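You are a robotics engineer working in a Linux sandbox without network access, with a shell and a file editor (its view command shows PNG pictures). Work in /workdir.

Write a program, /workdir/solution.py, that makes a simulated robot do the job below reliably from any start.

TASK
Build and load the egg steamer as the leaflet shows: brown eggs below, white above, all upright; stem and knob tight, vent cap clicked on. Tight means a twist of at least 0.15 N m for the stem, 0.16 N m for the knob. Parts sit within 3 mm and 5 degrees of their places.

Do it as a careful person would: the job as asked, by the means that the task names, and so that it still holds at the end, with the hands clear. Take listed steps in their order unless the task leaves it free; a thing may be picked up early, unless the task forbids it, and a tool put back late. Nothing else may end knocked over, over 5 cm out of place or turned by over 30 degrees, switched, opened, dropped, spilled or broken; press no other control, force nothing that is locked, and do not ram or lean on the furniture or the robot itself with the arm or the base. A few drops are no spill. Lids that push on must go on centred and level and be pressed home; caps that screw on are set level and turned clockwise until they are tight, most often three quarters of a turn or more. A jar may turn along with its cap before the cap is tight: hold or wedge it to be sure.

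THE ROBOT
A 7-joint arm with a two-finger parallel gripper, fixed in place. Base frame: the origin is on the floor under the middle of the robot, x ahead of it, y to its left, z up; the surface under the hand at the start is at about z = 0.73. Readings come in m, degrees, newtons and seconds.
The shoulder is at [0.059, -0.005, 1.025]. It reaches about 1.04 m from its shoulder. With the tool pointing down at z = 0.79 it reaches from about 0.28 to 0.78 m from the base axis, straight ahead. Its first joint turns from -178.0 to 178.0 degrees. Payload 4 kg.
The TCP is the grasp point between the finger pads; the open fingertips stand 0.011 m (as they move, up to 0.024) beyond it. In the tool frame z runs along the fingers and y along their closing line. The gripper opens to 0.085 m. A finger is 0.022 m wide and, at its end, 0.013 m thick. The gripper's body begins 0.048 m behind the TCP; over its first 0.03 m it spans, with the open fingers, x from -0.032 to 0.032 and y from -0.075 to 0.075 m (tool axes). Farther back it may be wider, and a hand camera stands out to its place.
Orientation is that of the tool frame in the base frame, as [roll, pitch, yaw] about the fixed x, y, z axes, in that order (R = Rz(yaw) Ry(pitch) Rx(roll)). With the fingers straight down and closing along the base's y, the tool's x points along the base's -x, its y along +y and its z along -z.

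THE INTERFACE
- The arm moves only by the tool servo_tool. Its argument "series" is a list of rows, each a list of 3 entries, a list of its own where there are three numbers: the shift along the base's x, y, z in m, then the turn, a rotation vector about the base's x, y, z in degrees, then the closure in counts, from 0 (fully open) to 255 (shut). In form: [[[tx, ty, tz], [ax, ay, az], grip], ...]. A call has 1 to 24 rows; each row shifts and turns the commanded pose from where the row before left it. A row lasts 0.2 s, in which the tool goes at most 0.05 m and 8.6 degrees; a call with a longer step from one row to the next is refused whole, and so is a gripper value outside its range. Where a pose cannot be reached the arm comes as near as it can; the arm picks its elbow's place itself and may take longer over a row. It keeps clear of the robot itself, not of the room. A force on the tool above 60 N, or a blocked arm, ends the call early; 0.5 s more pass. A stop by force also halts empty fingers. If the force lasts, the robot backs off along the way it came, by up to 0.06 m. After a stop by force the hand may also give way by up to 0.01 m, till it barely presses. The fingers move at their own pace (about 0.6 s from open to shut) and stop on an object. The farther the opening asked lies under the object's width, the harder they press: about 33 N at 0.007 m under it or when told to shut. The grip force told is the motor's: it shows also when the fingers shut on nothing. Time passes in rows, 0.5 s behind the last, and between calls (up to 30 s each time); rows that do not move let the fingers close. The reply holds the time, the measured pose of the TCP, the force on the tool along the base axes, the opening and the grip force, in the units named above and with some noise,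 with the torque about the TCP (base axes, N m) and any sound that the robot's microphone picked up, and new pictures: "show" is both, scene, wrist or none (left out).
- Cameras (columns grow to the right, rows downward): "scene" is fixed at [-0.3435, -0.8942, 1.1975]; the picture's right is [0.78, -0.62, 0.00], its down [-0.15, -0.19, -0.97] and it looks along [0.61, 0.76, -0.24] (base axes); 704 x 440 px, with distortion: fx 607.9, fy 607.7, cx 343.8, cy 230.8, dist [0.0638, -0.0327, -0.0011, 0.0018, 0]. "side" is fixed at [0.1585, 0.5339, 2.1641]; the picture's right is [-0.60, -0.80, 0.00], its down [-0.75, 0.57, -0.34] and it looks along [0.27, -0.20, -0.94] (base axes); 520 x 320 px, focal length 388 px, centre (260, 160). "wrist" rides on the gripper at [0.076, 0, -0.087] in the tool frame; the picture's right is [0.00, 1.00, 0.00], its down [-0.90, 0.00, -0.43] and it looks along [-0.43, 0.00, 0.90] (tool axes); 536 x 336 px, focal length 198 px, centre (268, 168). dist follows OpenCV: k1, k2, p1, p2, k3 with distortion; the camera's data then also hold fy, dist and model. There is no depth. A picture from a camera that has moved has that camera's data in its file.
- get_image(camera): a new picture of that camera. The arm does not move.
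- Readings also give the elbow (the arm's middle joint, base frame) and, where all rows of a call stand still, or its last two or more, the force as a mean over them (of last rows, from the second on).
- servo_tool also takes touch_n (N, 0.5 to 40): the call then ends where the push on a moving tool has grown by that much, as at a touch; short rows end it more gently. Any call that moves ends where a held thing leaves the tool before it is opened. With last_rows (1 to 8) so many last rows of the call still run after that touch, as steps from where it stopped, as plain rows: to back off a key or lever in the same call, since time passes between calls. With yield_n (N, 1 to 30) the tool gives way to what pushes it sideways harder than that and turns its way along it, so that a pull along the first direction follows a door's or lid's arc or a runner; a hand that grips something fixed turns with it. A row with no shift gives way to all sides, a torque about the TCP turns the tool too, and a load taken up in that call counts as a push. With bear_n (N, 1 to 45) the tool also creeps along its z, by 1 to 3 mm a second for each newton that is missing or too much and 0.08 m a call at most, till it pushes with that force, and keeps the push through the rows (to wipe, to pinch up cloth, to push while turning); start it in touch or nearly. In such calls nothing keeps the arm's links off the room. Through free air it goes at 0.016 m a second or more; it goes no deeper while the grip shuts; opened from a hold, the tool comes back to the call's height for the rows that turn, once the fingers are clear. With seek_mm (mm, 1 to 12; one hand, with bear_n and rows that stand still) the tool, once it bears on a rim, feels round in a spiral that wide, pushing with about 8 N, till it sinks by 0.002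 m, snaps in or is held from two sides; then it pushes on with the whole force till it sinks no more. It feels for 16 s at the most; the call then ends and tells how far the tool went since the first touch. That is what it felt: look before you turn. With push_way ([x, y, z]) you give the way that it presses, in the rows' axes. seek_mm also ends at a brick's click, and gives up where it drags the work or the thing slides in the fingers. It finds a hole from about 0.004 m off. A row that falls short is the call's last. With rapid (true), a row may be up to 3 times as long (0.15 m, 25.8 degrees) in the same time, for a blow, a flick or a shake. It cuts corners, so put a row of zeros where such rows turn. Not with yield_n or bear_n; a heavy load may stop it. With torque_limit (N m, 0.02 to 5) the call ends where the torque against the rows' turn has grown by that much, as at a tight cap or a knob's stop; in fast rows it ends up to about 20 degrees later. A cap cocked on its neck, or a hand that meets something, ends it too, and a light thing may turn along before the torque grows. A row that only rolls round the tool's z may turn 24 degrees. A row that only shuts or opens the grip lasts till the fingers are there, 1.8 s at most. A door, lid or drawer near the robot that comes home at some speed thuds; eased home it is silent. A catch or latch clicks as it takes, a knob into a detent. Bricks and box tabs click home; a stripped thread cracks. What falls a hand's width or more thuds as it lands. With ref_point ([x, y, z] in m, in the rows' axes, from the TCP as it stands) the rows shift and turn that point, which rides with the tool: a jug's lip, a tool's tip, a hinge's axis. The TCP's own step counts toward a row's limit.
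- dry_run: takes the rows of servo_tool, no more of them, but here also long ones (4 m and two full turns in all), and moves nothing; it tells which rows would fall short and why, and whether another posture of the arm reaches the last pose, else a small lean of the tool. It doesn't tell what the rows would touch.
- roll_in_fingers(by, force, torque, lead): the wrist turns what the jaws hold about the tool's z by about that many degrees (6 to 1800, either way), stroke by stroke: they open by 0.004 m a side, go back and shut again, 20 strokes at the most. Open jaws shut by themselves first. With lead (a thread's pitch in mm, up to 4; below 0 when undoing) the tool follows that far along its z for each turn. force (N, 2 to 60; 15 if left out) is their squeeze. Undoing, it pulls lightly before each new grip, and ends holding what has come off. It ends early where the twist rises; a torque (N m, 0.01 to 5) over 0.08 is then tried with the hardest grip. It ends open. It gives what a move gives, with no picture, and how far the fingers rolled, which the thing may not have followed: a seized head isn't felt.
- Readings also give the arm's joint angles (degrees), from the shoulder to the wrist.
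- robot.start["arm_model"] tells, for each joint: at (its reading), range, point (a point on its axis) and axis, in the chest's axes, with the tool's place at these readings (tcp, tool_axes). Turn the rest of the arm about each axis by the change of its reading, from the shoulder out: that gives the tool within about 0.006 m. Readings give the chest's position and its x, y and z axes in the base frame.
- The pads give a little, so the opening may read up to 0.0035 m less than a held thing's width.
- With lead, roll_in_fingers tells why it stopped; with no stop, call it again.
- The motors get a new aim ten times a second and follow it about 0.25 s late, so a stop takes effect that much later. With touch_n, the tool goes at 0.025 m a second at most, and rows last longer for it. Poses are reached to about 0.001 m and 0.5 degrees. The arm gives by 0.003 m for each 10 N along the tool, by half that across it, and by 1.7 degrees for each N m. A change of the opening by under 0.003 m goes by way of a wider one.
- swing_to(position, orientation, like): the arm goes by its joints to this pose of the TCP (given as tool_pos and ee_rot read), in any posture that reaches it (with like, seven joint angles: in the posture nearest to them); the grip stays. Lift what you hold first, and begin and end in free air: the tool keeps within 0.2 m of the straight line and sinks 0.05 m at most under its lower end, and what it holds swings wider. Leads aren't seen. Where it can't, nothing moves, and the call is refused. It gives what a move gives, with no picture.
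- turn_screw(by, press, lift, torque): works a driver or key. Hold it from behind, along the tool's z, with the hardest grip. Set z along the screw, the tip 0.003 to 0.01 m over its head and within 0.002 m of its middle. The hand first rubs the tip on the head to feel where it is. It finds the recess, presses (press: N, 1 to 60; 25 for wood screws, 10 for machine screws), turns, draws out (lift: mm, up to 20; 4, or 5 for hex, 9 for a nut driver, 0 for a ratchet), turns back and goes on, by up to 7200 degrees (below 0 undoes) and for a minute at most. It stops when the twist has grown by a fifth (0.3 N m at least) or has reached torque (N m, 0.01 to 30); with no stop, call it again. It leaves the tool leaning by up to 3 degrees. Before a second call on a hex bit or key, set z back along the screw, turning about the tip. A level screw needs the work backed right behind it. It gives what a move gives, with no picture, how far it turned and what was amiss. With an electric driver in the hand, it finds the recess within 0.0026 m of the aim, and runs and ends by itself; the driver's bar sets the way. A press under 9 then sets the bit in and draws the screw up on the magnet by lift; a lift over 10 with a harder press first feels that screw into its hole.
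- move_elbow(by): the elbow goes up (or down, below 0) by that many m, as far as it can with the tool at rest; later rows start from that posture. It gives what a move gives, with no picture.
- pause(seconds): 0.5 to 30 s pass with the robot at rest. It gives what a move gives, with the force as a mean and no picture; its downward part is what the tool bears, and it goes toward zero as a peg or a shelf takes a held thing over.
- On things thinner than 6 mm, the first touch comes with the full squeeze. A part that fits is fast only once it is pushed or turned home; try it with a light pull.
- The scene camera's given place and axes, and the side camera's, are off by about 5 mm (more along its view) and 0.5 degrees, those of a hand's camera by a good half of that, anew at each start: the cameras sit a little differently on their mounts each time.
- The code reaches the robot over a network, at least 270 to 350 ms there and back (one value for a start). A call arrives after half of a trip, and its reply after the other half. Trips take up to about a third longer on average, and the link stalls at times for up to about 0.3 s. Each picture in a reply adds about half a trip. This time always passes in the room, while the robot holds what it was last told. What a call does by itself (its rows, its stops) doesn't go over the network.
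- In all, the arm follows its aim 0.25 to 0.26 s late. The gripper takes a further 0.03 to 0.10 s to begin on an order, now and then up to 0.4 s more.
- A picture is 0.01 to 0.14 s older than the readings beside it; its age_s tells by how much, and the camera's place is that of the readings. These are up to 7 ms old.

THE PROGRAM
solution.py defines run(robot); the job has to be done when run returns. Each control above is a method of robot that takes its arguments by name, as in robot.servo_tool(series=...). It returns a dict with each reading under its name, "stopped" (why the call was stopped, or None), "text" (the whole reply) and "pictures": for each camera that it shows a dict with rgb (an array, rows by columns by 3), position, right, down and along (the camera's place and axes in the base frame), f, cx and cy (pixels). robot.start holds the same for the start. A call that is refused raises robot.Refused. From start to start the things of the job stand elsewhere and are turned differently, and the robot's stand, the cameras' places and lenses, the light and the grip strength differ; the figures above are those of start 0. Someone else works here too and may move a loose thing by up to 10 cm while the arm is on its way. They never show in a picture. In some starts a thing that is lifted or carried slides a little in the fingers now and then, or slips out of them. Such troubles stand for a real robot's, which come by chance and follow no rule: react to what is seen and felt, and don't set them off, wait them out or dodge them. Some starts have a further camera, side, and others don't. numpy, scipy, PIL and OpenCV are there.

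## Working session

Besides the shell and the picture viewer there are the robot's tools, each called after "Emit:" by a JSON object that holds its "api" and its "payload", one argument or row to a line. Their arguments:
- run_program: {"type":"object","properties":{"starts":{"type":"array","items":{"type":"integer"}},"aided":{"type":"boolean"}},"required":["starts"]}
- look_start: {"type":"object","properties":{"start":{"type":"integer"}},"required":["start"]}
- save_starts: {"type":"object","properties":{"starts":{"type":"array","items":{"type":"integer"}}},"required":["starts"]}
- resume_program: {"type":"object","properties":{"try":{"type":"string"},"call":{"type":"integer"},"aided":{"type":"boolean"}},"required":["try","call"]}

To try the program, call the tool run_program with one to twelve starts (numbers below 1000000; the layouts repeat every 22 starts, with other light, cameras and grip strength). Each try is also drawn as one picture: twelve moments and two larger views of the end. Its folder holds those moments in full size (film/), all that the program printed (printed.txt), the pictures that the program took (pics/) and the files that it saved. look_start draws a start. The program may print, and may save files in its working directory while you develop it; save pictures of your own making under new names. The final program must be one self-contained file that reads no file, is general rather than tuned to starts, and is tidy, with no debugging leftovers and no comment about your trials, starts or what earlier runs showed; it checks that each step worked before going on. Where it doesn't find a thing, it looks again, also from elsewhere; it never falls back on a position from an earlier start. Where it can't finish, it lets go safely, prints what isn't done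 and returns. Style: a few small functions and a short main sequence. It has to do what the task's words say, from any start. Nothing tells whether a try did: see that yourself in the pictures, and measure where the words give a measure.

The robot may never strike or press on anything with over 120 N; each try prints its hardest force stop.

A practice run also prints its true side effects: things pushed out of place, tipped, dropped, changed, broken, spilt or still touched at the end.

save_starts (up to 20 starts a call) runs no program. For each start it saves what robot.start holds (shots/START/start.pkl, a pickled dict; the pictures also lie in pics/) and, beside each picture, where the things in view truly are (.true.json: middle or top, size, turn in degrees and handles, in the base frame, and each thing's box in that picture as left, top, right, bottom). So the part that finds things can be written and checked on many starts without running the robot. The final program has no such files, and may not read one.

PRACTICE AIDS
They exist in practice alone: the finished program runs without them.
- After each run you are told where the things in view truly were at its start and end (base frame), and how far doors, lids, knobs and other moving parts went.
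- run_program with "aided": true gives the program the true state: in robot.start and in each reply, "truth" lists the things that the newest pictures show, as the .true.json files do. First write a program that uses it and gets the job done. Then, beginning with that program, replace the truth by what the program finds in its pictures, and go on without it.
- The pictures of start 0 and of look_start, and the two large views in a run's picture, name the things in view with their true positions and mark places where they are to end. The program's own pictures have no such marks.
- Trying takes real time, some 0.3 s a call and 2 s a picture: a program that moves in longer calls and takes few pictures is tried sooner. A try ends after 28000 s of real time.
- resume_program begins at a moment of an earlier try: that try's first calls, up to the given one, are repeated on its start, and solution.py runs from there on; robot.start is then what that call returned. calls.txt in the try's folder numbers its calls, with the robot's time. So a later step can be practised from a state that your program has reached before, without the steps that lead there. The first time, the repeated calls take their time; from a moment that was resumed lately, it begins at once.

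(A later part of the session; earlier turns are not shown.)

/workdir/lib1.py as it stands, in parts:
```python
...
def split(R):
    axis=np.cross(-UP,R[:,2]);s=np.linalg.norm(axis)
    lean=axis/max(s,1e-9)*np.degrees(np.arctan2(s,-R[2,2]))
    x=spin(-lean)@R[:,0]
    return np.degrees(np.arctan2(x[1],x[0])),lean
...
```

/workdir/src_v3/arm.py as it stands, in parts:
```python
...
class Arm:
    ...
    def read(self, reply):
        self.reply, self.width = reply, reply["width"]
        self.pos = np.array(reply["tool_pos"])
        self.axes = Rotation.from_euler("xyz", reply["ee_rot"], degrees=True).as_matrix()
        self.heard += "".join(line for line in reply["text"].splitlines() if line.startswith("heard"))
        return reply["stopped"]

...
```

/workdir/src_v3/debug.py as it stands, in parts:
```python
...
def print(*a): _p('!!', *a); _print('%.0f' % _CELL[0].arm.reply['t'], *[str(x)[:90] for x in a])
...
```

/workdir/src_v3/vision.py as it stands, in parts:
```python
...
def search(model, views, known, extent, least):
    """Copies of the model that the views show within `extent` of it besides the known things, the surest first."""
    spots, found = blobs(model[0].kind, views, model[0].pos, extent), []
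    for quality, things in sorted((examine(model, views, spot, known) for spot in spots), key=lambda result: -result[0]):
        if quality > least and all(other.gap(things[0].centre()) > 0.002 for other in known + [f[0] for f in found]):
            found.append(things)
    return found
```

```bash
cd /workdir && awk '/=== step 11/{p=1} p' runs/022_start47/trace.txt | cut -c1-260 | head -110
```

```text
1449.9 === step 11 dome after call 632
1449.9 > locate rack
1449.9      #633 st 15  [0.4112, 0.1933, 0.9416] F [0.4, 0.3, 0.5] Mz 0.0 w 0.0581 0.0 q [38, 19, 12, 105, -4, 57, -7] 
1456.5      #634 st 1  [0.4102, 0.1912, 0.9412] F [0.8, 0.5, 0.1] Mz -0.01 w 0.0581 0.0 q [38, 19, 12, 105, -4, 57, -8] 
1457.5    pic 128 locate
1457.5      #636 st 7  [0.4579, 0.0326, 0.9384] F [-0.7, 0.5, 0.7] Mz 0.01 w 0.0581 0.1 q [18, 20, 17, 105, -7, 57, 19] 
1460.4      #637 st 1  [0.4584, 0.0346, 0.9424] F [0.0, 0.5, -0.1] Mz 0.0 w 0.0581 0.0 q [18, 19, 17, 104, -6, 58, 19] 
1461.4    pic 129 locate
1461.4   fit update 2v 13t q 0.64 rack [0.487  0.1289 0.8172] tilt 0.0@0 yaw -91.2 TRUE [0.487, 0.128, 0.828] yaw -1.0 tilt 0
1461.4 > locate dome
1461.4      #639 st 10  [0.568, -0.0757, 0.9911] F [0.0, -0.5, 0.3] Mz -0.01 w 0.0581 0.1 q [7, 31, 26, 77, -14, 75, 2] 
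1465.6      #640 st 1  [0.568, -0.0735, 0.9934] F [0.4, -0.3, -0.5] Mz -0.06 w 0.0581 0.0 q [7, 31, 26, 77, -14, 75, 2] 
1466.7    pic 130 locate
1466.7      #642 st 7  [0.5166, -0.2319, 0.9907] F [-0.7, 0.1, 0.3] Mz 0.01 w 0.0581 0.0 q [-10, 31, 28, 77, -14, 75, 21] 
1469.7      #643 st 1  [0.5185, -0.232, 0.9927] F [0.1, 0.1, 0.2] Mz 0.01 w 0.0581 0.1 q [-10, 31, 28, 77, -15, 75, 22] 
1470.7    pic 131 locate
1470.7   fit update 2v 1t q 0.83 dome [ 0.5959 -0.17    0.7301] tilt 0.0@0 yaw 0.0 TRUE [0.596, -0.17, 0.81] yaw 180.0 tilt 0
1470.7   grasp heading 18 tilt 0
1470.7 > reach dome
1470.7      #645 st 1  [0.5185, -0.232, 0.9925] F [0.4, 0.0, 0.4] Mz 0.02 w 0.0474 0.0 q [-10, 31, 28, 77, -15, 75, 22] ['mean force: [-0.34, 0.09, 0.3]']
1476.1      #646 st 6  [0.5954, -0.1702, 0.9469] F [0.5, -0.3, 0.1] Mz -0.02 w 0.0474 0.1 q [-6, 40, 22, 70, -14, 74, 28] 
1478.4      #647 st 1  [0.5964, -0.1697, 0.9481] F [-0.4, 0.7, 1.0] Mz -0.02 w 0.0474 0.1 q [-6, 39, 22, 70, -14, 73, 28] 
1479.4    pic 132 reach
1479.4   fit confirm 1v 1t q 0.91 dome [ 0.5957 -0.17    0.7301] tilt 0.0@0 yaw 0.0 TRUE [0.596, -0.17, 0.81] yaw 180.0 tilt 0
1479.4   fit confirm 3v 1t q 0.84 dome [ 0.5958 -0.17    0.7302] tilt 0.0@0 yaw 0.0 TRUE [0.596, -0.17, 0.81] yaw 180.0 tilt 0
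1479.4      #649 st 15 {'touch_n': 5} [0.5976, -0.1702, 0.892] F [0.5, 0.3, 0.6] Mz 0.02 w 0.0474 0.0 q [-7, 42, 21, 75, -15, 65, 29] 
1484.0      #650 st 1  [0.5956, -0.17, 0.8879] F [-0.4, 0.6, 0.1] Mz 0.0 w 0.0474 0.0 q [-7, 42, 21, 76, -15, 64, 29] 
1485.1      #651 st 1  [0.5955, -0.1701, 0.8882] F [0.7, -0.4, 0.4] Mz -0.03 w 0.0319 37.0 q [-7, 42, 21, 76, -15, 64, 29] ['mean force: [0.24, -0.05, 0.26]']
1486.9      #652 st 2  [0.5952, -0.1701, 0.948] F [0.3, 0.7, -2.4] Mz 0.01 w 0.0319 37.1 q [-6, 39, 23, 70, -15, 73, 28] 
1488.1   place heading 73 tilt 0 1.0 seat [0.487  0.1289 0.7522]
1488.1      #653 st 24  [0.2896, 0.129, 1.0996] F [0.1, 0.2, -1.6] Mz 0.02 w 0.0319 37.8 q [26, -7, -3, 103, 0, 84, 47] 
1494.0      #654 st 6  [0.2259, 0.1288, 1.1008] F [0.7, 0.8, -3.5] Mz -0.01 w 0.0319 37.5 q [33, -15, -3, 108, -1, 86, 54] 
1496.0      #655 st 1  [0.2263, 0.1287, 1.0992] F [-0.2, 0.4, -2.2] Mz -0.03 w 0.0319 36.7 q [33, -14, -3, 108, -1, 86, 54] 
1497.0    pic 133 set_on
1497.0   held check_hold dome [0.2261 0.1279 0.9412] tilt 0.4@76 yaw 89.8
1497.0   fit check_hold 1v 1t q 0.93 dome [0.2261 0.1281 0.9412] tilt 0.7@82 yaw 89.8 TRUE [0.227, 0.129, 1.021] yaw -90.0 tilt 0
1497.0   fit confirm 1v 13t q 0.71 rack [0.4874 0.1286 0.8172] tilt 0.0@0 yaw -91.2 TRUE [0.487, 0.128, 0.828] yaw -1.0 tilt 0
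1497.0   fit confirm 3v 13t q 0.64 rack [0.487  0.1288 0.8173] tilt 0.0@0 yaw -91.2 TRUE [0.487, 0.128, 0.828] yaw -1.0 tilt 0
1497.0      #657 st 10  [0.4866, 0.1281, 1.0973] F [-1.3, -0.1, -2.7] Mz 0.01 w 0.0319 37.2 q [20, 18, 6, 76, -3, 86, 76] 
1501.9      #658 st 3  [0.4868, 0.1278, 1.0306] F [-0.6, -0.5, -2.4] Mz 0.0 w 0.0315 37.0 q [20, 19, 6, 86, -3, 75, 76] 
1503.3      #659 st 1  [0.4869, 0.1273, 1.0278] F [0.1, 0.0, -3.3] Mz -0.02 w 0.0315 36.7 q [20, 19, 6, 86, -3, 74, 76] 
1504.3      #660 st 24 {'touch_n': 4} [0.4877, 0.1263, 0.9795] F [0.1, 0.9, -2.4] Mz -0.03 w 0.0315 37.4 q [21, 22, 7, 92, -4, 66, 77] 
1509.9      #661 st 24 {'touch_n': 4} [0.4872, 0.1269, 0.9315] F [0.2, 0.2, -1.5] Mz -0.01 w 0.0315 36.7 q [20, 25, 7, 97, -4, 58, 78] 
1515.7      #662 st 14 {'touch_n': 4} [0.4879, 0.1267, 0.9155] F [-0.5, 0.1, -3.0] Mz 0.01 w 0.0315 36.9 q [20, 26, 6, 98, -4, 55, 78] ['stopped in row 11: TOUCH']
1518.7      #663 st 3 {'bear_n': 8} [0.4884, 0.127, 0.9154] F [-0.4, -1.3, 3.6] Mz -0.04 w 0.0315 36.5 q [20, 26, 6, 98, -4, 55, 78] ['mean force: [-1.03, -0.44, 4.79]']
1520.1      #664 st 1  [0.488, 0.1266, 0.9153] F [-1.6, 0.8, 1.7] Mz 0.04 w 0.0315 36.9 q [20, 26, 6, 99, -4, 55, 78] 
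1521.2      #665 st 6 {'touch_n': 4} [0.4877, 0.1264, 0.9154] F [0.7, 0.2, -2.4] Mz 0.02 w 0.0315 37.2 q [20, 26, 6, 99, -4, 55, 78] ['stopped in row 1: TOUCH']
1522.3      #666 st 3 {'bear_n': 8} [0.4884, 0.1266, 0.9153] F [-1.1, -0.5, 5.5] Mz -0.07 w 0.0315 36.7 q [20, 26, 6, 98, -4, 55, 78] ['mean force: [-1.53, -0.56, 5.46]']
1523.7      #667 st 1  [0.4882, 0.1266, 0.9153] F [-0.9, 0.6, 2.0] Mz 0.01 w 0.0315 36.6 q [20, 26, 6, 99, -4, 55, 78] 
1525.0      #668 st 6 {'touch_n': 4} [0.4881, 0.1265, 0.9154] F [-0.7, 0.5, -2.3] Mz -0.02 w 0.0315 37.1 q [20, 26, 6, 99, -4, 55, 78] ['stopped in row 2: TOUCH']
1526.2      #669 st 3 {'bear_n': 8, 'seek_mm': 3, 'push_way': [0, 0, -1]} [0.4906, 0.1284, 0.9147] F [-1.0, 1.4, 5.5] Mz -0.07 w 0.0315 37.0 q [19, 26, 5, 98, -3, 55, 76] ['mean force: [-0.69, 0.85, 5.38]', 'the tool went since the first touch: [0.0019, 0.0019
1543.7      #670 st 1  [0.4911, 0.1278, 0.9146] F [-0.2, 0.0, -1.6] Mz 0.03 w 0.0315 37.1 q [19, 26, 5, 98, -3, 56, 76] 
1544.9      #671 st 6 {'touch_n': 4} [0.491, 0.1275, 0.9145] F [0.1, 0.1, -2.0] Mz -0.01 w 0.0315 36.5 q [19, 26, 5, 98, -3, 56, 76] ['stopped in row 3: TOUCH']
1546.3      #672 st 3 {'bear_n': 8} [0.491, 0.1277, 0.9145] F [-1.7, -0.6, 6.2] Mz -0.06 w 0.0315 36.6 q [19, 26, 4, 98, -3, 55, 76] ['mean force: [-1.84, -0.38, 4.66]']
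1547.8      #673 st 1  [0.491, 0.1278, 0.9145] F [-0.6, -0.7, 1.5] Mz -0.02 w 0.0315 37.2 q [19, 26, 4, 98, -3, 55, 76] 
1548.8 !! the dome did not come to rest in its place; trying again
1548.8 > recover
1548.8      #674 st 2  [0.4912, 0.1261, 0.9725] F [-0.7, -0.2, -3.2] Mz 0.02 w 0.0315 36.8 q [19, 22, 4, 92, -2, 65, 75] 
1550.1 > locate rack
1550.1      #675 st 24  [0.3547, 0.4349, 1.0995] F [0.7, 0.0, -2.1] Mz 0.03 w 0.0315 36.9 q [62, 30, 12, 56, -6, 94, -35] 
1555.8      #676 st 1  [0.3528, 0.4335, 1.1006] F [0.2, 0.5, -2.2] Mz -0.01 w 0.0315 37.2 q [62, 29, 12, 58, -6, 93, -35] 
1556.8    pic 134 locate
1556.8      #678 st 24  [0.5472, -0.1942, 1.0994] F [-0.1, -0.6, -3.0] Mz 0.0 w 0.0315 36.7 q [-12, 30, 20, 57, -10, 94, 45] 
1563.1      #679 st 1  [0.5457, -0.1973, 1.0998] F [-0.2, -0.2, -2.0] Mz -0.01 w 0.0315 37.1 q [-12, 30, 20, 57, -10, 95, 46] 
1564.1      #680 st 1  [0.544, -0.1986, 1.1009] F [0.5, 0.5, -2.5] Mz -0.01 w 0.0315 37.3 q [-12, 30, 20, 58, -10, 94, 46] 
1565.2    pic 135 locate
1565.2   fit update 2v 13t q 0.66 rack [0.4876 0.1285 0.8173] tilt 0.0@0 yaw -91.3 TRUE [0.488, 0.128, 0.828] yaw -1.0 tilt 0
1565.2   place heading 73 tilt 1 1.0 seat [0.4876 0.1285 0.7523]
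1565.2      #682 st 22  [0.2259, 0.1262, 1.0993] F [0.4, -0.4, -2.6] Mz 0.03 w 0.0312 36.2 q [25, -15, -8, 109, -2, 86, 57] 
1571.9      #683 st 1  [0.2275, 0.1279, 1.0996] F [0.7, -0.7, -2.8] Mz 0.0 w 0.0312 36.2 q [25, -14, -8, 108, -2, 86, 57] 
1573.2    pic 136 set_on
1573.2   held check_hold dome [0.2273 0.1289 0.9416] tilt 0.2@52 yaw 89.2
1573.2   fit check_hold 1v 1t q 0.47 dome [0.2273 0.1287 0.9376] tilt 1.6@87 yaw 89.2 TRUE [0.228, 0.129, 1.007] yaw -98.0 tilt 0
1573.2   fit confirm 1v 13t q 0.66 rack [0.4876 0.1283 0.8173] tilt 0.0@0 yaw -91.3 TRUE [0.488, 0.128, 0.828] yaw -1.0 tilt 0
1573.2   fit confirm 3v 13t q 0.66 rack [0.4876 0.1284 0.8173] tilt 0.0@0 yaw -91.3 TRUE [0.488, 0.128, 0.828] yaw -1.0 tilt 0
1573.2      #685 st 10  [0.4889, 0.1225, 1.1] F [-0.3, 0.5, -2.9] Mz 0.01 w 0.0312 36.0 q [16, 18, 3, 75, -3, 86, 76] 
1577.9      #686 st 3  [0.4867, 0.1229, 1.0338] F [-0.1, 0.5, -2.1] Mz 0.01 w 0.0312 36.2 q [16, 19, 2, 86, -3, 75, 77] 
1579.3      #687 st 1  [0.488, 0.1223, 1.0315] F [0.4, 0.3, -2.1] Mz 0.0 w 0.0312 36.0 q [16, 19, 2, 86, -3, 75, 77] 
1580.4      #688 st 24 {'touch_n': 4} [0.4876, 0.1237, 0.9826] F [-0.6, -0.7, -2.1] Mz -0.02 w 0.0312 36.6 q [16, 21, 2, 92, -3, 66, 77] 
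1586.0      #689 st 24 {'touch_n': 4} [0.4873, 0.1229, 0.935] F [-0.1, 1.1, -3.5] Mz -0.01 w 0.0312 36.6 q [15, 24, 1, 97, -3, 58, 77] 
1591.7      #690 st 14 {'touch_n': 4} [0.4881, 0.124, 0.9245] F [0.5, 0.7, -1.3] Mz -0.01 w 0.0312 36.5 q [15, 25, 1, 98, -3, 56, 78] ['stopped in row 8: TOUCH']
1594.0      #691 st 3 {'bear_n': 8} [0.4884, 0.1245, 0.924] F [-1.6, 2.7, 5.6] Mz -0.05 w 0.0312 37.1 q [15, 25, 1, 98, -3, 56, 77] ['mean force: [-2.1, 1.86, 5.03]']
1595.5      #692 st 1  [0.488, 0.1244, 0.924] F [0.0, 1.6, 3.2] Mz -0.04 w 0.0312 36.0 q [15, 25, 1, 98, -3, 56, 77] 
1596.5      #693 st 8 {'touch_n': 4} [0.4872, 0.1238, 0.9246] F [1.1, 1.2, -1.5] Mz 0.03 w 0.0312 35.8 q [15, 25, 1, 98, -3, 56, 78] ['stopped in row 2: TOUCH']
1597.8      #694 st 3 {'bear_n': 8} [0.4876, 0.1245, 0.9241] F [0.6, 2.0, 7.1] Mz -0.04 w 0.0312 36.1 q [15, 25, 1, 98, -3, 56, 77] ['mean force: [0.27, 2.39, 3.56]']
1599.3      #695 st 1  [0.4872, 0.1242, 0.9243] F [0.7, 1.6, 1.0] Mz 0.03 w 0.0312 36.8 q [15, 25, 1, 98, -3, 56, 77] 
1600.3      #696 st 9 {'touch_n': 4} [0.4873, 0.1243, 0.9243] F [-0.3, 1.5, -0.7] Mz -0.01 w 0.0312 36.5 q [15, 25, 1, 98, -3, 56, 77] ['stopped in row 3: TOUCH']
1601.7      #697 st 3 {'bear_n': 8, 'seek_mm': 3, 'push_way': [0, 0, -1]} [0.49, 0.1269, 0.9232] F [-0.5, 1.6, 4.9] Mz -0.03 w 0.0312 36.2 q [14, 26, -1, 97, -2, 56, 76] ['mean force: [0.54, 1.29, 5.47]', 'the tool went since the first touch: [0.0027, 0.0022, 
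1619.1      #698 st 1  [0.4897, 0.1266, 0.9233] F [-0.4, -0.3, -1.3] Mz 0.02 w 0.0312 36.4 q [14, 26, -1, 97, -2, 56, 76] 
1620.2      #699 st 8 {'touch_n': 4} [0.4902, 0.1268, 0.9234] F [0.3, 0.4, -2.8] Mz 0.01 w 0.0312 36.2 q [14, 26, -1, 97, -2, 57, 76] ['stopped in row 2: TOUCH']
1621.5      #700 st 3 {'bear_n': 8} [0.4903, 0.1269, 0.9232] F [-3.8, -1.3, 7.6] Mz 0.01 w 0.0312 36.0 q [14, 26, -1, 97, -2, 56, 76] ['mean force: [-1.94, -0.53, 5.06]']
1622.9      #701 st 1  [0.49, 0.1266, 0.9231] F [1.5, 1.2, 3.1] Mz 0.0 w 0.0312 36.7 q [14, 26, -1, 98, -2, 56, 76] 
1623.9 !! the dome did not come to rest in its place; trying again
1623.9 > recover
1623.9      #702 st 3  [0.4894, 0.1259, 0.9817] F [0.0, 0.1, -1.7] Mz -0.03 w 0.0312 36.2 q [14, 22, -1, 92, -2, 66, 76] 
1625.4 > locate rack
1625.4      #703 st 23  [0.4176, 0.3545, 1.1019] F [-0.8, 1.6, -0.8] Mz -0.02 w 0.0235 0.0 q [46, 26, 4, 62, -2, 92, -5] ['heard: thud', 'stopped in row 18: the held thing left the tool']
1629.7 !! the arm was stopped (stopped in row 18: the held thing left the tool; the commanded pose is now the measured one); trying again
1629.7 > recover
1629.7      #704 st 1  [0.4199, 0.3512, 1.1024] F [0.8, -0.2, 0.1] Mz -0.01 w 0.0336 0.0 q [46, 26, 4, 62, -2, 92, -5] ['mean force: [0.05, 0.17, 0.22]', 'heard: thud']
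1631.3 > locate rack
1631.3      #705 st 9  [0.4099, 0.1921, 0.9411] F [0.1, -0.2, 0.0] Mz 0.0 w 0.0336 0.1 q [36, 19, 9, 104, -4, 57, -8] 
1634.0      #706 st 1  [0.411, 0.1918, 0.9407] F [0.3, 0.3, -0.1] Mz 0.01 w 0.0336 0.0 q [36, 19, 9, 104, -4, 57, -8] 
1635.0    pic 137 locate
1635.0      #708 st 7  [0.4583, 0.033, 0.939] F [0.3, 0.6, 0.0] Mz -0.04 w 0.0336 0.1 q [14, 19, 13, 105, -5, 56, 17] 
1637.8      #709 st 1  [0.4597, 0.0331, 0.9412] F [-0.2, -0.3, 0.2] Mz 0.01 w 0.0336 0.1 q [14, 19, 13, 105, -5, 57, 17] 
1638.8    pic 138 locate
1638.8   fit update 2v 13t q 0.62 rack [0.4878 0.127  0.8173] tilt 0.0@0 yaw -92.0 TRUE [0.488, 0.126, 0.828] yaw -2.0 tilt 0
1638.8 > hunt
1638.8      #711 st 11  [0.5014, 0.2371, 1.083] F [-0.3, 0.4, 0.5] Mz -0.04 w 0.0336 0.0 q [32, 9, 4, 95, -1, 51, 1] 
```

```bash
cd /workdir && for s in 46 48 50; do echo "=== $s"; sed 's/ q \[[^]]*\]//' runs/022_start$s/trace.txt | grep -B12 -A14 '!!' | cut -c1-220; done
```

```text
=== 46
 124.2    pic 18 locate
 124.2      #56 st 9  [0.7079, 0.0886, 0.9397] F [-0.1, 0.3, -0.7] Mz -0.02 w 0.0851 0.0 
 127.4      #57 st 1  [0.7055, 0.0876, 0.9402] F [0.1, -0.2, 0.0] Mz -0.01 w 0.0851 0.0 
 128.4    pic 19 locate
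 128.4   fit update 2v 1t q 0.95 rack [0.7138 0.2146 0.7308] tilt 0.0@0 yaw 0.0 TRUE [0.713, 0.215, 0.741] yaw -90.0 tilt 0
 128.4   grasp heading -18 tilt 10
 128.4 > reach rack
 128.4      #59 st 1  [0.7056, 0.0875, 0.9405] F [0.4, 0.0, 0.9] Mz 0.02 w 0.0425 0.0 ['mean force: [-0.19, -0.06, 0.01]']
 133.7      #60 st 8  [0.6891, 0.214, 0.9423] F [-0.2, 0.6, 0.8] Mz 0.01 w 0.0426 0.0 
 136.1      #61 st 5  [0.7118, 0.2152, 0.8208] F [-0.5, 0.2, 0.3] Mz 0.03 w 0.0425 0.0 
 137.9    pic 20 reach
 137.9   fit confirm 1v 1t q 0.01 rack [0.7143 0.2139 0.7308] tilt 0.0@0 yaw 0.0 TRUE [0.749, 0.173, 0.741] yaw -90.0 tilt 0
 137.9 !! the rack is not where it was; trying again
 137.9 > recover
 137.9      #63 st 1  [0.7117, 0.2151, 0.8214] F [0.1, -0.1, -0.1] Mz -0.03 w 0.0529 0.0 ['mean force: [0.0, 0.28, 0.13]']
 139.8      #64 st 2  [0.7122, 0.2137, 0.8813] F [-0.6, 0.3, 0.1] Mz 0.01 w 0.0529 0.1 
 141.0 > locate pan
 141.0      #65 st 11  [0.4708, 0.185, 0.9412] F [-0.5, 0.0, 0.6] Mz 0.02 w 0.0526 0.0 
 144.1      #66 st 1  [0.4732, 0.1826, 0.9407] F [0.5, -1.1, 0.2] Mz -0.02 w 0.0526 0.0 
 145.2    pic 21 locate
 145.2      #68 st 9  [0.5116, -0.0405, 0.9433] F [0.0, 0.4, 0.3] Mz 0.01 w 0.0526 0.0 
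 148.3      #69 st 1  [0.5094, -0.0394, 0.9408] F [0.1, 0.2, -0.5] Mz 0.0 w 0.0526 0.0 
 149.4    pic 22 locate
 149.4   fit update 2v 1t q 0.61 pan [0.5385 0.0796 0.7306] tilt 0.0@0 yaw 90.1 TRUE [0.538, 0.08, 0.757] yaw -90.0 tilt 0
 149.4 > locate rack
 149.4      #71 st 15  [0.5967, 0.3042, 0.9397] F [-0.7, -0.2, 0.6] Mz -0.01 w 0.0526 0.1 
 154.1      #72 st 1  [0.5971, 0.3064, 0.9404] F [-0.2, -0.5, 0.7] Mz 0.04 w 0.0526 0.1 
=== 48
 704.8      #319 st 1  [0.694, 0.2754, 0.9399] F [-0.5, 0.3, -0.2] Mz -0.03 w 0.0424 0.1 ['mean force: [0.32, -0.13, 0.07]']
 709.8      #320 st 7  [0.6801, 0.4248, 0.9407] F [-0.4, -1.0, -1.4] Mz -0.02 w 0.0424 0.1 
 712.3      #321 st 5  [0.7168, 0.4479, 0.8217] F [-0.5, 0.0, -0.4] Mz -0.01 w 0.0424 0.0 
 714.3    pic 71 reach
 714.3   fit confirm 1v 1t q 0.94 rack [0.7221 0.4501 0.73  ] tilt 0.0@0 yaw -19.6 TRUE [0.722, 0.45, 0.741] yaw 70.0 tilt 0
 714.3   fit confirm 3v 1t q 0.95 rack [0.7221 0.45   0.7301] tilt 0.0@0 yaw -19.6 TRUE [0.722, 0.45, 0.741] yaw 70.0 tilt 0
 714.3      #323 st 15 {'touch_n': 5} [0.7154, 0.445, 0.7639] F [-0.2, 0.2, 1.0] Mz -0.02 w 0.0424 0.1 
 718.9      #324 st 1  [0.7176, 0.4473, 0.7615] F [1.1, -0.5, 0.4] Mz 0.02 w 0.0424 0.0 
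 720.0      #325 st 1  [0.7178, 0.4472, 0.7618] F [0.0, -0.1, 0.6] Mz -0.01 w 0.0424 0.0 
 721.1      #326 st 1  [0.7165, 0.4469, 0.7608] F [-0.4, -0.5, 0.0] Mz 0.01 w 0.0424 0.0 
 722.1      #327 st 1  [0.717, 0.4465, 0.7606] F [0.0, -0.6, 0.1] Mz 0.02 w 0.0253 21.2 ['mean force: [0.07, 0.05, 0.02]']
 724.0      #328 st 2  [0.7162, 0.447, 0.8213] F [-0.2, -0.1, -0.1] Mz -0.03 w 0.0178 0.1 
 725.7 !! the rack has left the fingers; trying again
 725.7 > recover
 725.7      #329 st 1  [0.7162, 0.4471, 0.8212] F [1.0, 0.5, 0.2] Mz 0.0 w 0.0281 0.0 ['mean force: [-0.07, -0.23, -0.08]']
 727.0      #330 st 2  [0.716, 0.4468, 0.8813] F [0.4, 0.6, 0.7] Mz 0.0 w 0.0281 0.1 
 728.3 > locate rack
 728.3      #331 st 15  [0.4488, 0.1925, 0.9406] F [-0.3, 0.4, 0.7] Mz 0.01 w 0.0281 0.1 
 732.2      #332 st 1  [0.4491, 0.1912, 0.9396] F [0.3, -0.3, 1.1] Mz 0.01 w 0.0281 0.0 
 733.3    pic 72 locate
 733.3      #334 st 9  [0.4931, -0.0236, 0.9409] F [0.0, 0.5, -0.6] Mz 0.07 w 0.0281 0.0 
 736.7      #335 st 1  [0.4931, -0.0231, 0.9397] F [0.2, -0.3, 0.3] Mz 0.02 w 0.0281 0.0 
 737.8    pic 73 locate
 737.8   fit update 2v 7t q 0.64 rack [0.5184 0.094  0.7499] tilt 0.0@0 yaw 92.8 TRUE [0.519, 0.094, 0.761] yaw 3.0 tilt 0
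 737.8 > hunt
 737.8      #337 st 21  [0.3563, 0.4028, 1.081] F [-0.6, -0.5, 0.4] Mz 0.04 w 0.0281 0.0 
 744.0      #338 st 1  [0.3561, 0.4028, 1.0801] F [0.0, -0.1, -0.3] Mz -0.01 w 0.0281 0.1 
--
1340.2      #562 st 9  [0.5642, 0.4009, 0.9393] F [0.6, -0.6, -0.6] Mz -0.01 w 0.0583 0.1 
1343.5      #563 st 1  [0.5633, 0.4014, 0.9402] F [-0.8, 0.1, 0.8] Mz -0.04 w 0.0583 0.1 
1344.5    pic 121 locate
1344.5   fit update 2v 1t q 0.90 white egg [0.5327 0.5361 0.757 ] tilt 2.8@-117 yaw -2.9 TRUE [0.533, 0.536, 0.758] yaw -97.0 tilt 0
1344.5   grasp heading -126 tilt 20
1344.5 > reach white egg
1344.5      #565 st 1  [0.5633, 0.4015, 0.9401] F [-0.4, -0.2, -0.4] Mz -0.04 w 0.0583 0.1 ['mean force: [-0.27, 0.39, -0.05]']
1348.1      #566 st 24  [0.544, 0.4848, 0.9414] F [1.2, -0.4, 0.2] Mz 0.01 w 0.0583 0.0 
1353.8      #567 st 5  [0.5425, 0.4915, 0.9406] F [-0.7, 0.4, 0.6] Mz 0.01 w 0.0583 0.2 
1355.7      #568 st 4  [0.5336, 0.5324, 0.8313] F [0.7, -0.5, 0.4] Mz 0.03 w 0.0583 0.0 
1357.5    pic 122 reach
1357.5   fit confirm 1v 1t q 0.00 white egg [0.5327 0.5361 0.757 ] tilt 2.8@-117 yaw -2.9 TRUE [0.575, 0.524, 0.752] yaw -105.0 tilt 89
1357.5 !! the white egg is not where it was; trying again
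1357.5 > recover
1357.5      #570 st 1  [0.5335, 0.5324, 0.8315] F [0.3, -0.3, -0.2] Mz 0.01 w 0.0684 0.0 ['mean force: [0.22, 0.06, 0.03]']
1359.4      #571 st 2  [0.5337, 0.5318, 0.8913] F [0.1, 0.6, 0.2] Mz -0.02 w 0.0684 0.1 
1360.7 > seat_egg white egg
1360.7 > locate rack
1360.7      #572 st 24  [0.4515, 0.1687, 0.9403] F [-0.4, 0.6, 0.9] Mz 0.0 w 0.0684 0.0 
1366.5      #573 st 2  [0.4487, 0.1646, 0.9409] F [-0.3, 0.3, 0.4] Mz 0.03 w 0.0684 0.2 
1367.7      #574 st 1  [0.448, 0.1637, 0.9398] F [0.2, -0.2, -0.1] Mz 0.02 w 0.0684 0.0 
1368.8    pic 123 locate
1368.8      #576 st 7  [0.4826, 0.003, 0.9403] F [0.8, -0.4, 0.5] Mz 0.0 w 0.0684 0.0 
1371.7      #577 st 1  [0.482, 0.0021, 0.9404] F [-0.1, 0.6, 0.4] Mz 0.03 w 0.0684 0.0 
1372.8    pic 124 locate
1372.8   fit update 2v 12t q 0.62 rack [0.5194 0.0944 0.8174] tilt 0.0@0 yaw 91.2 TRUE [0.52, 0.094, 0.828] yaw 91.0 tilt 0
1372.8 > locate white egg
=== 50
 152.7   grasp heading -19 tilt 10
 152.7 > reach rack
 152.7      #74 st 1  [0.6809, 0.0943, 0.9406] F [-0.1, 0.2, 0.3] Mz 0.02 w 0.0428 0.0 ['mean force: [-0.04, 0.27, -0.04]']
 158.5      #75 st 8  [0.6625, 0.2206, 0.9411] F [0.3, -0.7, 0.0] Mz 0.03 w 0.0428 0.1 
 161.0      #76 st 5  [0.6826, 0.2203, 0.8197] F [0.4, 0.0, 0.1] Mz 0.06 w 0.0428 0.1 
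 163.0    pic 25 reach
 163.0   fit confirm 1v 1t q 0.93 rack [0.6859 0.2205 0.7302] tilt 0.0@0 yaw -0.8 TRUE [0.686, 0.221, 0.741] yaw -91.0 tilt 0
 163.0   fit confirm 3v 1t q 0.91 rack [0.686  0.2206 0.7303] tilt 0.0@0 yaw -0.8 TRUE [0.686, 0.221, 0.741] yaw -91.0 tilt 0
 163.0      #78 st 14 {'touch_n': 5} [0.6853, 0.2206, 0.7643] F [0.0, -1.0, 0.9] Mz 0.01 w 0.0423 0.1 
 167.3      #79 st 1  [0.6823, 0.2212, 0.7607] F [0.7, 0.1, -0.6] Mz -0.02 w 0.0423 0.1 
 168.3      #80 st 1  [0.6834, 0.2206, 0.7612] F [-0.8, -1.3, -1.5] Mz -0.01 w 0.0429 0.1 
 169.3      #81 st 1  [0.6832, 0.2206, 0.761] F [0.1, -0.7, 0.1] Mz 0.01 w 0.0177 0.1 ['mean force: [0.13, 0.29, -0.12]']
 170.6 !! the fingers did not get the rack; trying again
 170.6 > recover
 170.6      #82 st 1  [0.6832, 0.2206, 0.761] F [0.5, 0.2, 1.0] Mz 0.0 w 0.0277 0.0 ['mean force: [0.04, -0.28, -0.09]']
 171.9      #83 st 2  [0.6826, 0.2198, 0.8214] F [0.3, -0.7, 0.3] Mz -0.02 w 0.0277 0.1 
 173.1 > locate pan
 173.1      #84 st 15  [0.3981, 0.2087, 0.9405] F [-0.3, -0.6, 0.6] Mz 0.0 w 0.0277 0.1 
 177.0      #85 st 1  [0.3987, 0.2078, 0.9403] F [0.3, 0.3, -0.6] Mz -0.03 w 0.0277 0.0 
 178.0    pic 26 locate
 178.0      #87 st 9  [0.4569, -0.0091, 0.9412] F [-0.1, 0.9, -0.8] Mz 0.02 w 0.0277 0.1 
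 181.2      #88 st 1  [0.4567, -0.009, 0.9401] F [1.0, 0.2, -0.2] Mz 0.0 w 0.0277 0.1 
 182.2    pic 27 locate
 182.2   fit update 2v 1t q 0.57 pan [0.4736 0.112  0.7297] tilt 0.0@0 yaw 96.2 TRUE [0.474, 0.112, 0.757] yaw -84.0 tilt 0
 182.2 > locate rack
 182.2      #90 st 15  [0.6027, 0.3163, 0.9381] F [0.6, 0.0, -0.3] Mz 0.01 w 0.0277 0.0 
 186.6      #91 st 1  [0.6028, 0.3159, 0.9416] F [0.4, 0.4, -0.2] Mz 0.01 w 0.0277 0.0 
```

```bash
cd /workdir && for s in 51 58; do echo "=== $s"; sed 's/ q \[[^]]*\]//' runs/022_start$s/trace.txt | grep -B12 -A14 '!!' | cut -c1-220; done
```

```text
=== 51
 432.7 > reach brown egg
 432.7      #178 st 1  [0.4539, 0.2145, 0.9395] F [-0.8, -0.8, 0.9] Mz -0.03 w 0.0583 0.1 ['mean force: [-0.19, -0.13, -0.03]']
 438.2      #179 st 6  [0.4207, 0.3261, 0.9378] F [-0.5, 0.3, 0.3] Mz -0.01 w 0.0583 0.0 
 440.3      #180 st 4  [0.4206, 0.3251, 0.8355] F [-0.2, -1.1, 0.3] Mz 0.01 w 0.0583 0.1 
 442.0    pic 43 reach
 442.0   fit confirm 1v 1t q 0.85 brown egg [0.4216 0.326  0.7635] tilt 1.3@-103 yaw -0.5 TRUE [0.421, 0.325, 0.765] yaw -90.0 tilt 0
 442.0   fit confirm 3v 1t q 0.87 brown egg [0.4212 0.3257 0.7628] tilt 1.4@-75 yaw 0.3 TRUE [0.421, 0.325, 0.765] yaw -90.0 tilt 0
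 442.0      #182 st 15 {'touch_n': 5} [0.4204, 0.325, 0.7798] F [0.0, 0.3, -0.2] Mz 0.01 w 0.0583 0.0 
 446.6      #183 st 1  [0.4217, 0.3253, 0.7745] F [-0.1, -0.4, -0.5] Mz 0.01 w 0.0583 0.1 
 447.7      #184 st 1  [0.4207, 0.3257, 0.775] F [0.1, 0.4, 0.5] Mz 0.0 w 0.0583 0.0 
 448.8      #185 st 1  [0.4208, 0.3257, 0.7753] F [-0.6, 0.3, 0.3] Mz 0.02 w 0.0422 11.5 ['mean force: [0.09, -0.18, 0.08]']
 450.0      #186 st 2  [0.4213, 0.3257, 0.8346] F [1.0, 0.3, 0.5] Mz -0.02 w 0.0379 0.0 ['stopped in row 2: the held thing left the tool']
 452.4 !! the arm was stopped (stopped in row 2: the held thing left the tool; the commanded pose is now the measured one); trying again
 452.4 > recover
 452.4      #187 st 1  [0.4213, 0.3256, 0.8345] F [-0.1, -0.2, 0.3] Mz -0.02 w 0.0485 0.1 ['mean force: [-0.09, -0.15, 0.1]']
 453.7      #188 st 3  [0.4221, 0.3259, 0.8948] F [0.3, 0.5, -0.4] Mz 0.01 w 0.0485 0.1 
 455.2 > seat_egg brown egg
 455.2 > locate rack
 455.2      #189 st 8  [0.3822, 0.2011, 0.939] F [0.3, 0.7, 0.2] Mz 0.02 w 0.0485 0.0 
 457.7      #190 st 1  [0.3835, 0.2006, 0.9402] F [0.2, -0.2, 0.5] Mz -0.04 w 0.0485 0.0 
 458.9    pic 44 locate
 458.9      #192 st 9  [0.441, -0.0103, 0.9387] F [0.3, -0.3, -0.1] Mz -0.02 w 0.0485 0.0 
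 462.1      #193 st 1  [0.4413, -0.0099, 0.9397] F [0.0, -0.5, 0.9] Mz -0.04 w 0.0485 0.0 
 463.2    pic 45 locate
 463.2   fit update 2v 3t q 0.63 rack [0.4592 0.108  0.7493] tilt 0.0@0 yaw -92.0 TRUE [0.459, 0.108, 0.761] yaw 178.0 tilt 0
 463.2 > locate brown egg
 463.2      #195 st 24  [0.2453, 0.5059, 0.9401] F [-0.1, 0.6, -0.4] Mz 0.01 w 0.0485 0.1 
=== 58
 786.9    pic 79 locate
 786.9      #360 st 8  [0.235, -0.345, 0.9408] F [-0.1, -0.3, 0.8] Mz 0.0 w 0.0594 0.1 
 789.8      #361 st 1  [0.2335, -0.3465, 0.9385] F [0.8, 0.2, 0.7] Mz 0.03 w 0.0594 0.1 
 790.9    pic 80 locate
 790.9   fit update 2v 1t q 0.50 brown egg [ 0.3448 -0.3135  0.7645] tilt 7.9@111 yaw 88.1 TRUE [0.346, -0.313, 0.767] yaw -15.0 tilt 2
 790.9   grasp heading 29 tilt 10
 790.9 > reach brown egg
 790.9      #363 st 1  [0.2336, -0.3464, 0.9388] F [-0.4, -1.3, 0.3] Mz 0.03 w 0.0594 0.0 ['mean force: [-0.08, -0.17, -0.28]']
 793.8      #364 st 11  [0.3637, -0.3196, 0.9377] F [-0.1, 0.5, 0.3] Mz 0.01 w 0.0594 0.0 
 796.8      #365 st 4  [0.3482, -0.3145, 0.8376] F [0.4, 0.8, -0.3] Mz -0.01 w 0.0594 0.0 
 798.4    pic 81 reach
 798.4   fit confirm 1v 1t q 0.25 brown egg [ 0.344  -0.3138  0.7645] tilt 7.9@111 yaw 88.1 TRUE [0.346, -0.313, 0.767] yaw -15.0 tilt 2
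 798.4 !! the brown egg is not where it was; trying again
 798.4 > recover
 798.4      #367 st 1  [0.3484, -0.3144, 0.8382] F [-0.9, 0.3, 0.4] Mz -0.01 w 0.069 0.0 ['mean force: [0.05, 0.04, 0.21]']
 800.2      #368 st 2  [0.348, -0.3133, 0.8986] F [-0.1, 0.3, 0.4] Mz -0.01 w 0.069 0.0 
 801.6 > seat_egg brown egg
 801.6 > locate rack
 801.6      #369 st 12  [0.35, -0.2069, 0.9387] F [-0.5, -0.2, 0.2] Mz 0.02 w 0.069 0.1 
 804.8      #370 st 1  [0.35, -0.207, 0.9387] F [0.0, -0.4, -0.3] Mz -0.04 w 0.069 0.1 
 805.8    pic 82 locate
 805.8      #372 st 9  [0.1731, -0.3379, 0.9402] F [0.1, -0.4, 0.2] Mz -0.01 w 0.069 0.0 
 809.0      #373 st 1  [0.1735, -0.3377, 0.9393] F [0.0, 0.3, 0.3] Mz -0.03 w 0.069 0.2 
 810.0    pic 83 locate
 810.0   fit update 2v 6t q 0.59 rack [ 0.2909 -0.3107  0.7491] tilt 0.0@0 yaw 42.0 TRUE [0.292, -0.31, 0.761] yaw -139.0 tilt 0
 810.0 > locate brown egg
 810.0      #375 st 10  [0.3884, -0.2059, 0.9385] F [0.6, -0.2, -0.7] Mz 0.01 w 0.069 0.1 
--
 814.9    pic 84 locate
 814.9      #378 st 8  [0.2345, -0.3463, 0.9392] F [0.1, 0.0, -0.1] Mz -0.03 w 0.069 0.0 
 817.8      #379 st 1  [0.235, -0.3462, 0.9393] F [-0.2, 0.3, 0.3] Mz 0.01 w 0.069 0.1 
 818.9    pic 85 locate
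 818.9   fit update 2v 1t q 0.51 brown egg [ 0.3445 -0.3134  0.7638] tilt 9.2@101 yaw 84.8 TRUE [0.346, -0.313, 0.767] yaw -15.0 tilt 2
 818.9   grasp heading 29 tilt 10
 818.9 > reach brown egg
 818.9      #381 st 1  [0.235, -0.3461, 0.9394] F [0.0, -0.4, -0.5] Mz 0.01 w 0.0593 0.0 ['mean force: [-0.02, -0.04, -0.28]']
 821.9      #382 st 11  [0.3633, -0.3196, 0.9387] F [0.5, -0.6, -0.1] Mz -0.02 w 0.0593 0.1 
 825.0      #383 st 4  [0.3456, -0.3152, 0.8365] F [0.7, 0.4, 0.4] Mz 0.03 w 0.0593 0.1 
 826.7    pic 86 reach
 826.7   fit confirm 1v 1t q 0.20 brown egg [ 0.3431 -0.3135  0.7638] tilt 9.2@101 yaw 84.8 TRUE [0.346, -0.313, 0.767] yaw -15.0 tilt 2
 826.7 !! the brown egg is not where it was; trying again
 826.7 > recover
 826.7      #385 st 1  [0.3456, -0.3151, 0.8365] F [-0.6, 0.6, 0.4] Mz 0.03 w 0.0694 0.1 ['mean force: [-0.27, 0.23, 0.1]']
 828.5      #386 st 3  [0.3459, -0.3143, 0.8977] F [0.2, -0.1, -0.7] Mz -0.01 w 0.0694 0.1 
 830.1 > seat_egg brown egg
 830.1 > locate rack
 830.1      #387 st 12  [0.3504, -0.2059, 0.9405] F [0.7, 0.0, -0.9] Mz 0.01 w 0.0694 0.1 
 833.3      #388 st 1  [0.3492, -0.2063, 0.938] F [-0.2, -0.4, -0.1] Mz -0.03 w 0.0694 0.1 
 834.4    pic 87 locate
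 834.4      #390 st 9  [0.1738, -0.3365, 0.9389] F [-0.4, 0.2, -0.3] Mz -0.01 w 0.0694 0.1 
 837.6      #391 st 1  [0.1751, -0.3372, 0.9389] F [-0.5, 0.8, -0.1] Mz 0.01 w 0.0694 0.1 
 838.6    pic 88 locate
 838.6   fit update 2v 6t q 0.57 rack [ 0.291  -0.3108  0.7489] tilt 0.0@0 yaw 41.9 TRUE [0.292, -0.31, 0.761] yaw -139.0 tilt 0
 838.6 > locate brown egg
 838.6      #393 st 10  [0.3854, -0.2065, 0.939] F [-0.2, -0.1, -0.2] Mz 0.04 w 0.0694 0.0 
--
1324.1   grasp heading 33 tilt 10
1324.1 > reach white egg
1324.1      #563 st 1  [0.387, -0.2188, 0.9394] F [0.6, -1.4, -0.2] Mz 0.0 w 0.0588 0.0 ['mean force: [-0.05, 0.11, 0.08]']
1329.3      #564 st 12  [0.4881, -0.1293, 0.9399] F [0.2, -0.1, -0.2] Mz 0.0 w 0.0588 0.1 
1332.7      #565 st 4  [0.4717, -0.1352, 0.8363] F [0.0, 0.2, 0.0] Mz 0.03 w 0.0588 0.0 
1334.3    pic 126 reach
1334.3   fit confirm 1v 1t q 0.90 white egg [ 0.4681 -0.136   0.7629] tilt 4.3@175 yaw -1.9 TRUE [0.469, -0.136, 0.765] yaw 37.0 tilt 2
1334.3   fit confirm 3v 1t q 0.93 white egg [ 0.4679 -0.1359  0.7628] tilt 2.7@175 yaw -1.6 TRUE [0.469, -0.136, 0.765] yaw 37.0 tilt 2
1334.3      #567 st 15 {'touch_n': 5} [0.4694, -0.1347, 0.7796] F [0.0, 0.4, -0.3] Mz -0.03 w 0.0588 0.2 
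1338.8      #568 st 1  [0.4704, -0.1356, 0.7763] F [-0.3, -0.1, -0.4] Mz -0.01 w 0.0588 0.1 
1339.8      #569 st 1  [0.4706, -0.136, 0.7771] F [-0.2, -0.9, 2.7] Mz -0.03 w 0.0427 10.7 ['mean force: [-0.07, -0.61, 0.84]']
1341.1      #570 st 2  [0.468, -0.1344, 0.8372] F [0.1, 0.6, 0.4] Mz 0.0 w 0.0376 0.0 
1342.3 !! the white egg has left the fingers; trying again
1342.3 > recover
1342.3      #571 st 1  [0.4683, -0.1346, 0.8368] F [0.1, 0.7, 0.5] Mz 0.04 w 0.0476 0.1 ['mean force: [0.05, 0.09, -0.45]']
1343.5      #572 st 3  [0.4698, -0.1373, 0.8969] F [-0.3, -0.1, 0.4] Mz -0.04 w 0.0476 0.0 
1345.0 > seat_egg white egg
1345.0 > locate rack
1345.0      #573 st 20  [0.325, -0.2152, 0.9385] F [-0.6, 0.2, -0.2] Mz 0.0 w 0.0476 0.0 
1349.8      #574 st 1  [0.3254, -0.2179, 0.9389] F [-0.1, 1.1, -0.3] Mz -0.01 w 0.0476 0.0 
1350.8    pic 127 locate
1350.8      #576 st 7  [0.1927, -0.3164, 0.9386] F [0.9, 0.7, 0.2] Mz 0.01 w 0.0476 0.1 
1353.6      #577 st 1  [0.1938, -0.3165, 0.9401] F [-0.4, -0.4, 0.4] Mz 0.01 w 0.0476 0.0 
1354.6    pic 128 locate
1354.6   fit update 2v 9t q 0.47 rack [ 0.2922 -0.311   0.8165] tilt 0.0@0 yaw -138.7 TRUE [0.293, -0.311, 0.828] yaw -49.0 tilt 0
1354.6 > locate white egg
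1354.6      #579 st 19  [0.4801, 0.0232, 0.939] F [1.0, 0.3, 0.2] Mz 0.03 w 0.0476 0.0 
```

```bash
cd /workdir && cat > t16.py <<'E'
import re,sys,glob,numpy as np
H={'rack':.011,'stem':.039,'knob':.0105,'vent cap':.0075,'dome':.08,'brown egg':.0023,'white egg':.0023}
for f in sorted(glob.glob(f'runs/{sys.argv[1]}*/trace.txt')):
    L=open(f).read().split('\n');print(f)
    for i,l in enumerate(L):
        if 'fit check_hold' in l:
            m=re.search(r'q (\S+) (.*?) \[(.*?)\] tilt (\S+) yaw (\S+) TRUE \[(.*?)\] yaw (\S+) tilt (\S+)',l)
            p=re.search(r'\[(.*?)\] tilt (\S+)',L[i-1])
            if not m: print('   ?',l);continue
            fitp=np.array(m[3].split(),float);tr=np.array(m[6].split(','),float)-[0,0,H[m[2]]];pr=np.array(p[1].split(),float)
            e1,e2=(pr-tr)*1000,(fitp-tr)*1000
            flag=np.abs(e1).max()>2 or np.abs(e2).max()>2 or float(m[1])<.5 or float(m[8])>2.5
            if flag or len(sys.argv)>2: print('  %7s %-9s q %s prior-true %s fit-true %s tilt prior %s fit %s true %s'%(l.split()[0],m[2],m[1],e1.round(1),e2.round(1),p[2],m[4],m[8]))
E
python3 t16.py 022
```

```text
runs/022_start45/trace.txt
runs/022_start46/trace.txt
   1354.6 white egg q 0.32 prior-true [0.2 0.2 1.8] fit-true [ 0.1 -0.1  1.2] tilt prior 0.3@-134 fit 0.3@38 true 1
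   1422.3 white egg q 0.89 prior-true [-0.4 -0.2  0.9] fit-true [ 0.1 -0.3  0.5] tilt prior 0.1@75 fit 0.9@-18 true 3
runs/022_start47/trace.txt
    455.8 brown egg q 0.79 prior-true [-0.2 -0.7  2. ] fit-true [-0.4 -0.5  0.7] tilt prior 0.2@-102 fit 0.6@23 true 1
    653.8 brown egg q 0.91 prior-true [-0.6  0.2  1.7] fit-true [-0.9  0.2  0.8] tilt prior 0.1@-162 fit 0.8@7 true 3
   1146.6 white egg q 0.93 prior-true [0.4 0.3 2.3] fit-true [0.4 0.2 1.6] tilt prior 0.3@-147 fit 0.4@129 true 1
   1328.0 white egg q 0.41 prior-true [0.2 0.5 1.6] fit-true [-0.9  0.2  0.9] tilt prior 0.4@-62 fit 0.6@12 true 1
   1573.2 dome      q 0.47 prior-true [-0.7 -0.1 14.6] fit-true [-0.7 -0.3 10.6] tilt prior 0.2@52 fit 1.6@87 true 0
runs/022_start48/trace.txt
    580.1 brown egg q 0.70 prior-true [1.5 1.5 0.5] fit-true [0.2 0.6 0.8] tilt prior 0.1@173 fit 0.9@72 true 3
   1250.2 white egg q 0.32 prior-true [0.3 0.1 1. ] fit-true [ 0.1 -0.3  1. ] tilt prior 0.0@-152 fit 0.2@51 true 2
   1427.5 white egg q 0.15 prior-true [0.2 2.3 1.3] fit-true [ 0.5  1.9 -7.3] tilt prior 56.2@-83 fit 58.3@-83 true 56
   1491.3 white egg q 0.92 prior-true [-0.5  0.8  0.6] fit-true [-0.4  0.2  0.9] tilt prior 5.4@-99 fit 5.3@-97 true 5
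   1552.0 white egg q 0.47 prior-true [ 0.3 -0.5  1.3] fit-true [-0.4 -0.7  0.1] tilt prior 0.0@-160 fit 0.9@18 true 1
runs/022_start49/trace.txt
    661.8 brown egg q 0.55 prior-true [ 0.1 -0.1  1.1] fit-true [ 0.2 -0.6  1.1] tilt prior 0.3@-152 fit 2.4@-93 true 3
    822.3 brown egg q 0.84 prior-true [ 0.3 -0.9  2.6] fit-true [-0.3 -0.4  0.8] tilt prior 0.3@42 fit 1.3@-16 true 2
   1481.2 white egg q 0.47 prior-true [-0.1  0.1  0.3] fit-true [-0.7  0.  -0.1] tilt prior 0.0@78 fit 1.4@49 true 4
runs/022_start50/trace.txt
    786.3 brown egg q 0.76 prior-true [-0.2 -0.6  2.3] fit-true [-0.1 -0.7  1.4] tilt prior 0.2@-37 fit 1.3@-68 true 2
    847.1 brown egg q 0.95 prior-true [-0.2  0.9  2.2] fit-true [0.5 0.  1.5] tilt prior 0.2@-134 fit 0.9@145 true 1
    943.0 brown egg q 0.87 prior-true [0.8 0.6 1.7] fit-true [1.1 0.  1.1] tilt prior 0.2@-113 fit 0.6@133 true 3
runs/022_start51/trace.txt
   1218.8 white egg q 0.93 prior-true [0.  1.8 2.5] fit-true [0.5 1.9 1.2] tilt prior 56.1@-87 fit 55.0@-88 true 55
   1286.6 white egg q 0.97 prior-true [ 0.5  0.2 -0.2] fit-true [0.2 0.5 0.5] tilt prior 5.7@88 fit 5.9@88 true 6
runs/022_start58/trace.txt
    514.2 brown egg q 0.62 prior-true [ 0.1 -0.6  0. ] fit-true [-0.9 -0.3  0.3] tilt prior 0.3@-156 fit 0.3@143 true 4
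    578.4 brown egg q 0.80 prior-true [0.4 0.  2.2] fit-true [-0.9  0.  -0.6] tilt prior 0.1@-67 fit 0.4@-154 true 1
    647.9 brown egg q 0.73 prior-true [0.7 0.  0.1] fit-true [ 0.  -0.5 -0.1] tilt prior 0.2@142 fit 0.3@-103 true 3
    734.9 brown egg q 0.54 prior-true [ 0.3 -0.8 -0.3] fit-true [-0.2  0.4 -1.3] tilt prior 0.1@-118 fit 1.3@-137 true 3
   1062.4 knob      q 0.94 prior-true [-1.4 -0.9 -2.5] fit-true [-1.4 -0.8 -1.8] tilt prior 0.2@131 fit 0.4@78 true 0
   1400.0 white egg q 0.82 prior-true [0.3 0.2 2.8] fit-true [-1.2 -0.5 -0.2] tilt prior 0.0@-82 fit 1.9@-135 true 1
   1627.8 white egg q 0.87 prior-true [-0.2 -0.4 -0.3] fit-true [-1.3 -0.4 -1.1] tilt prior 0.1@-52 fit 1.0@-115 true 3
```

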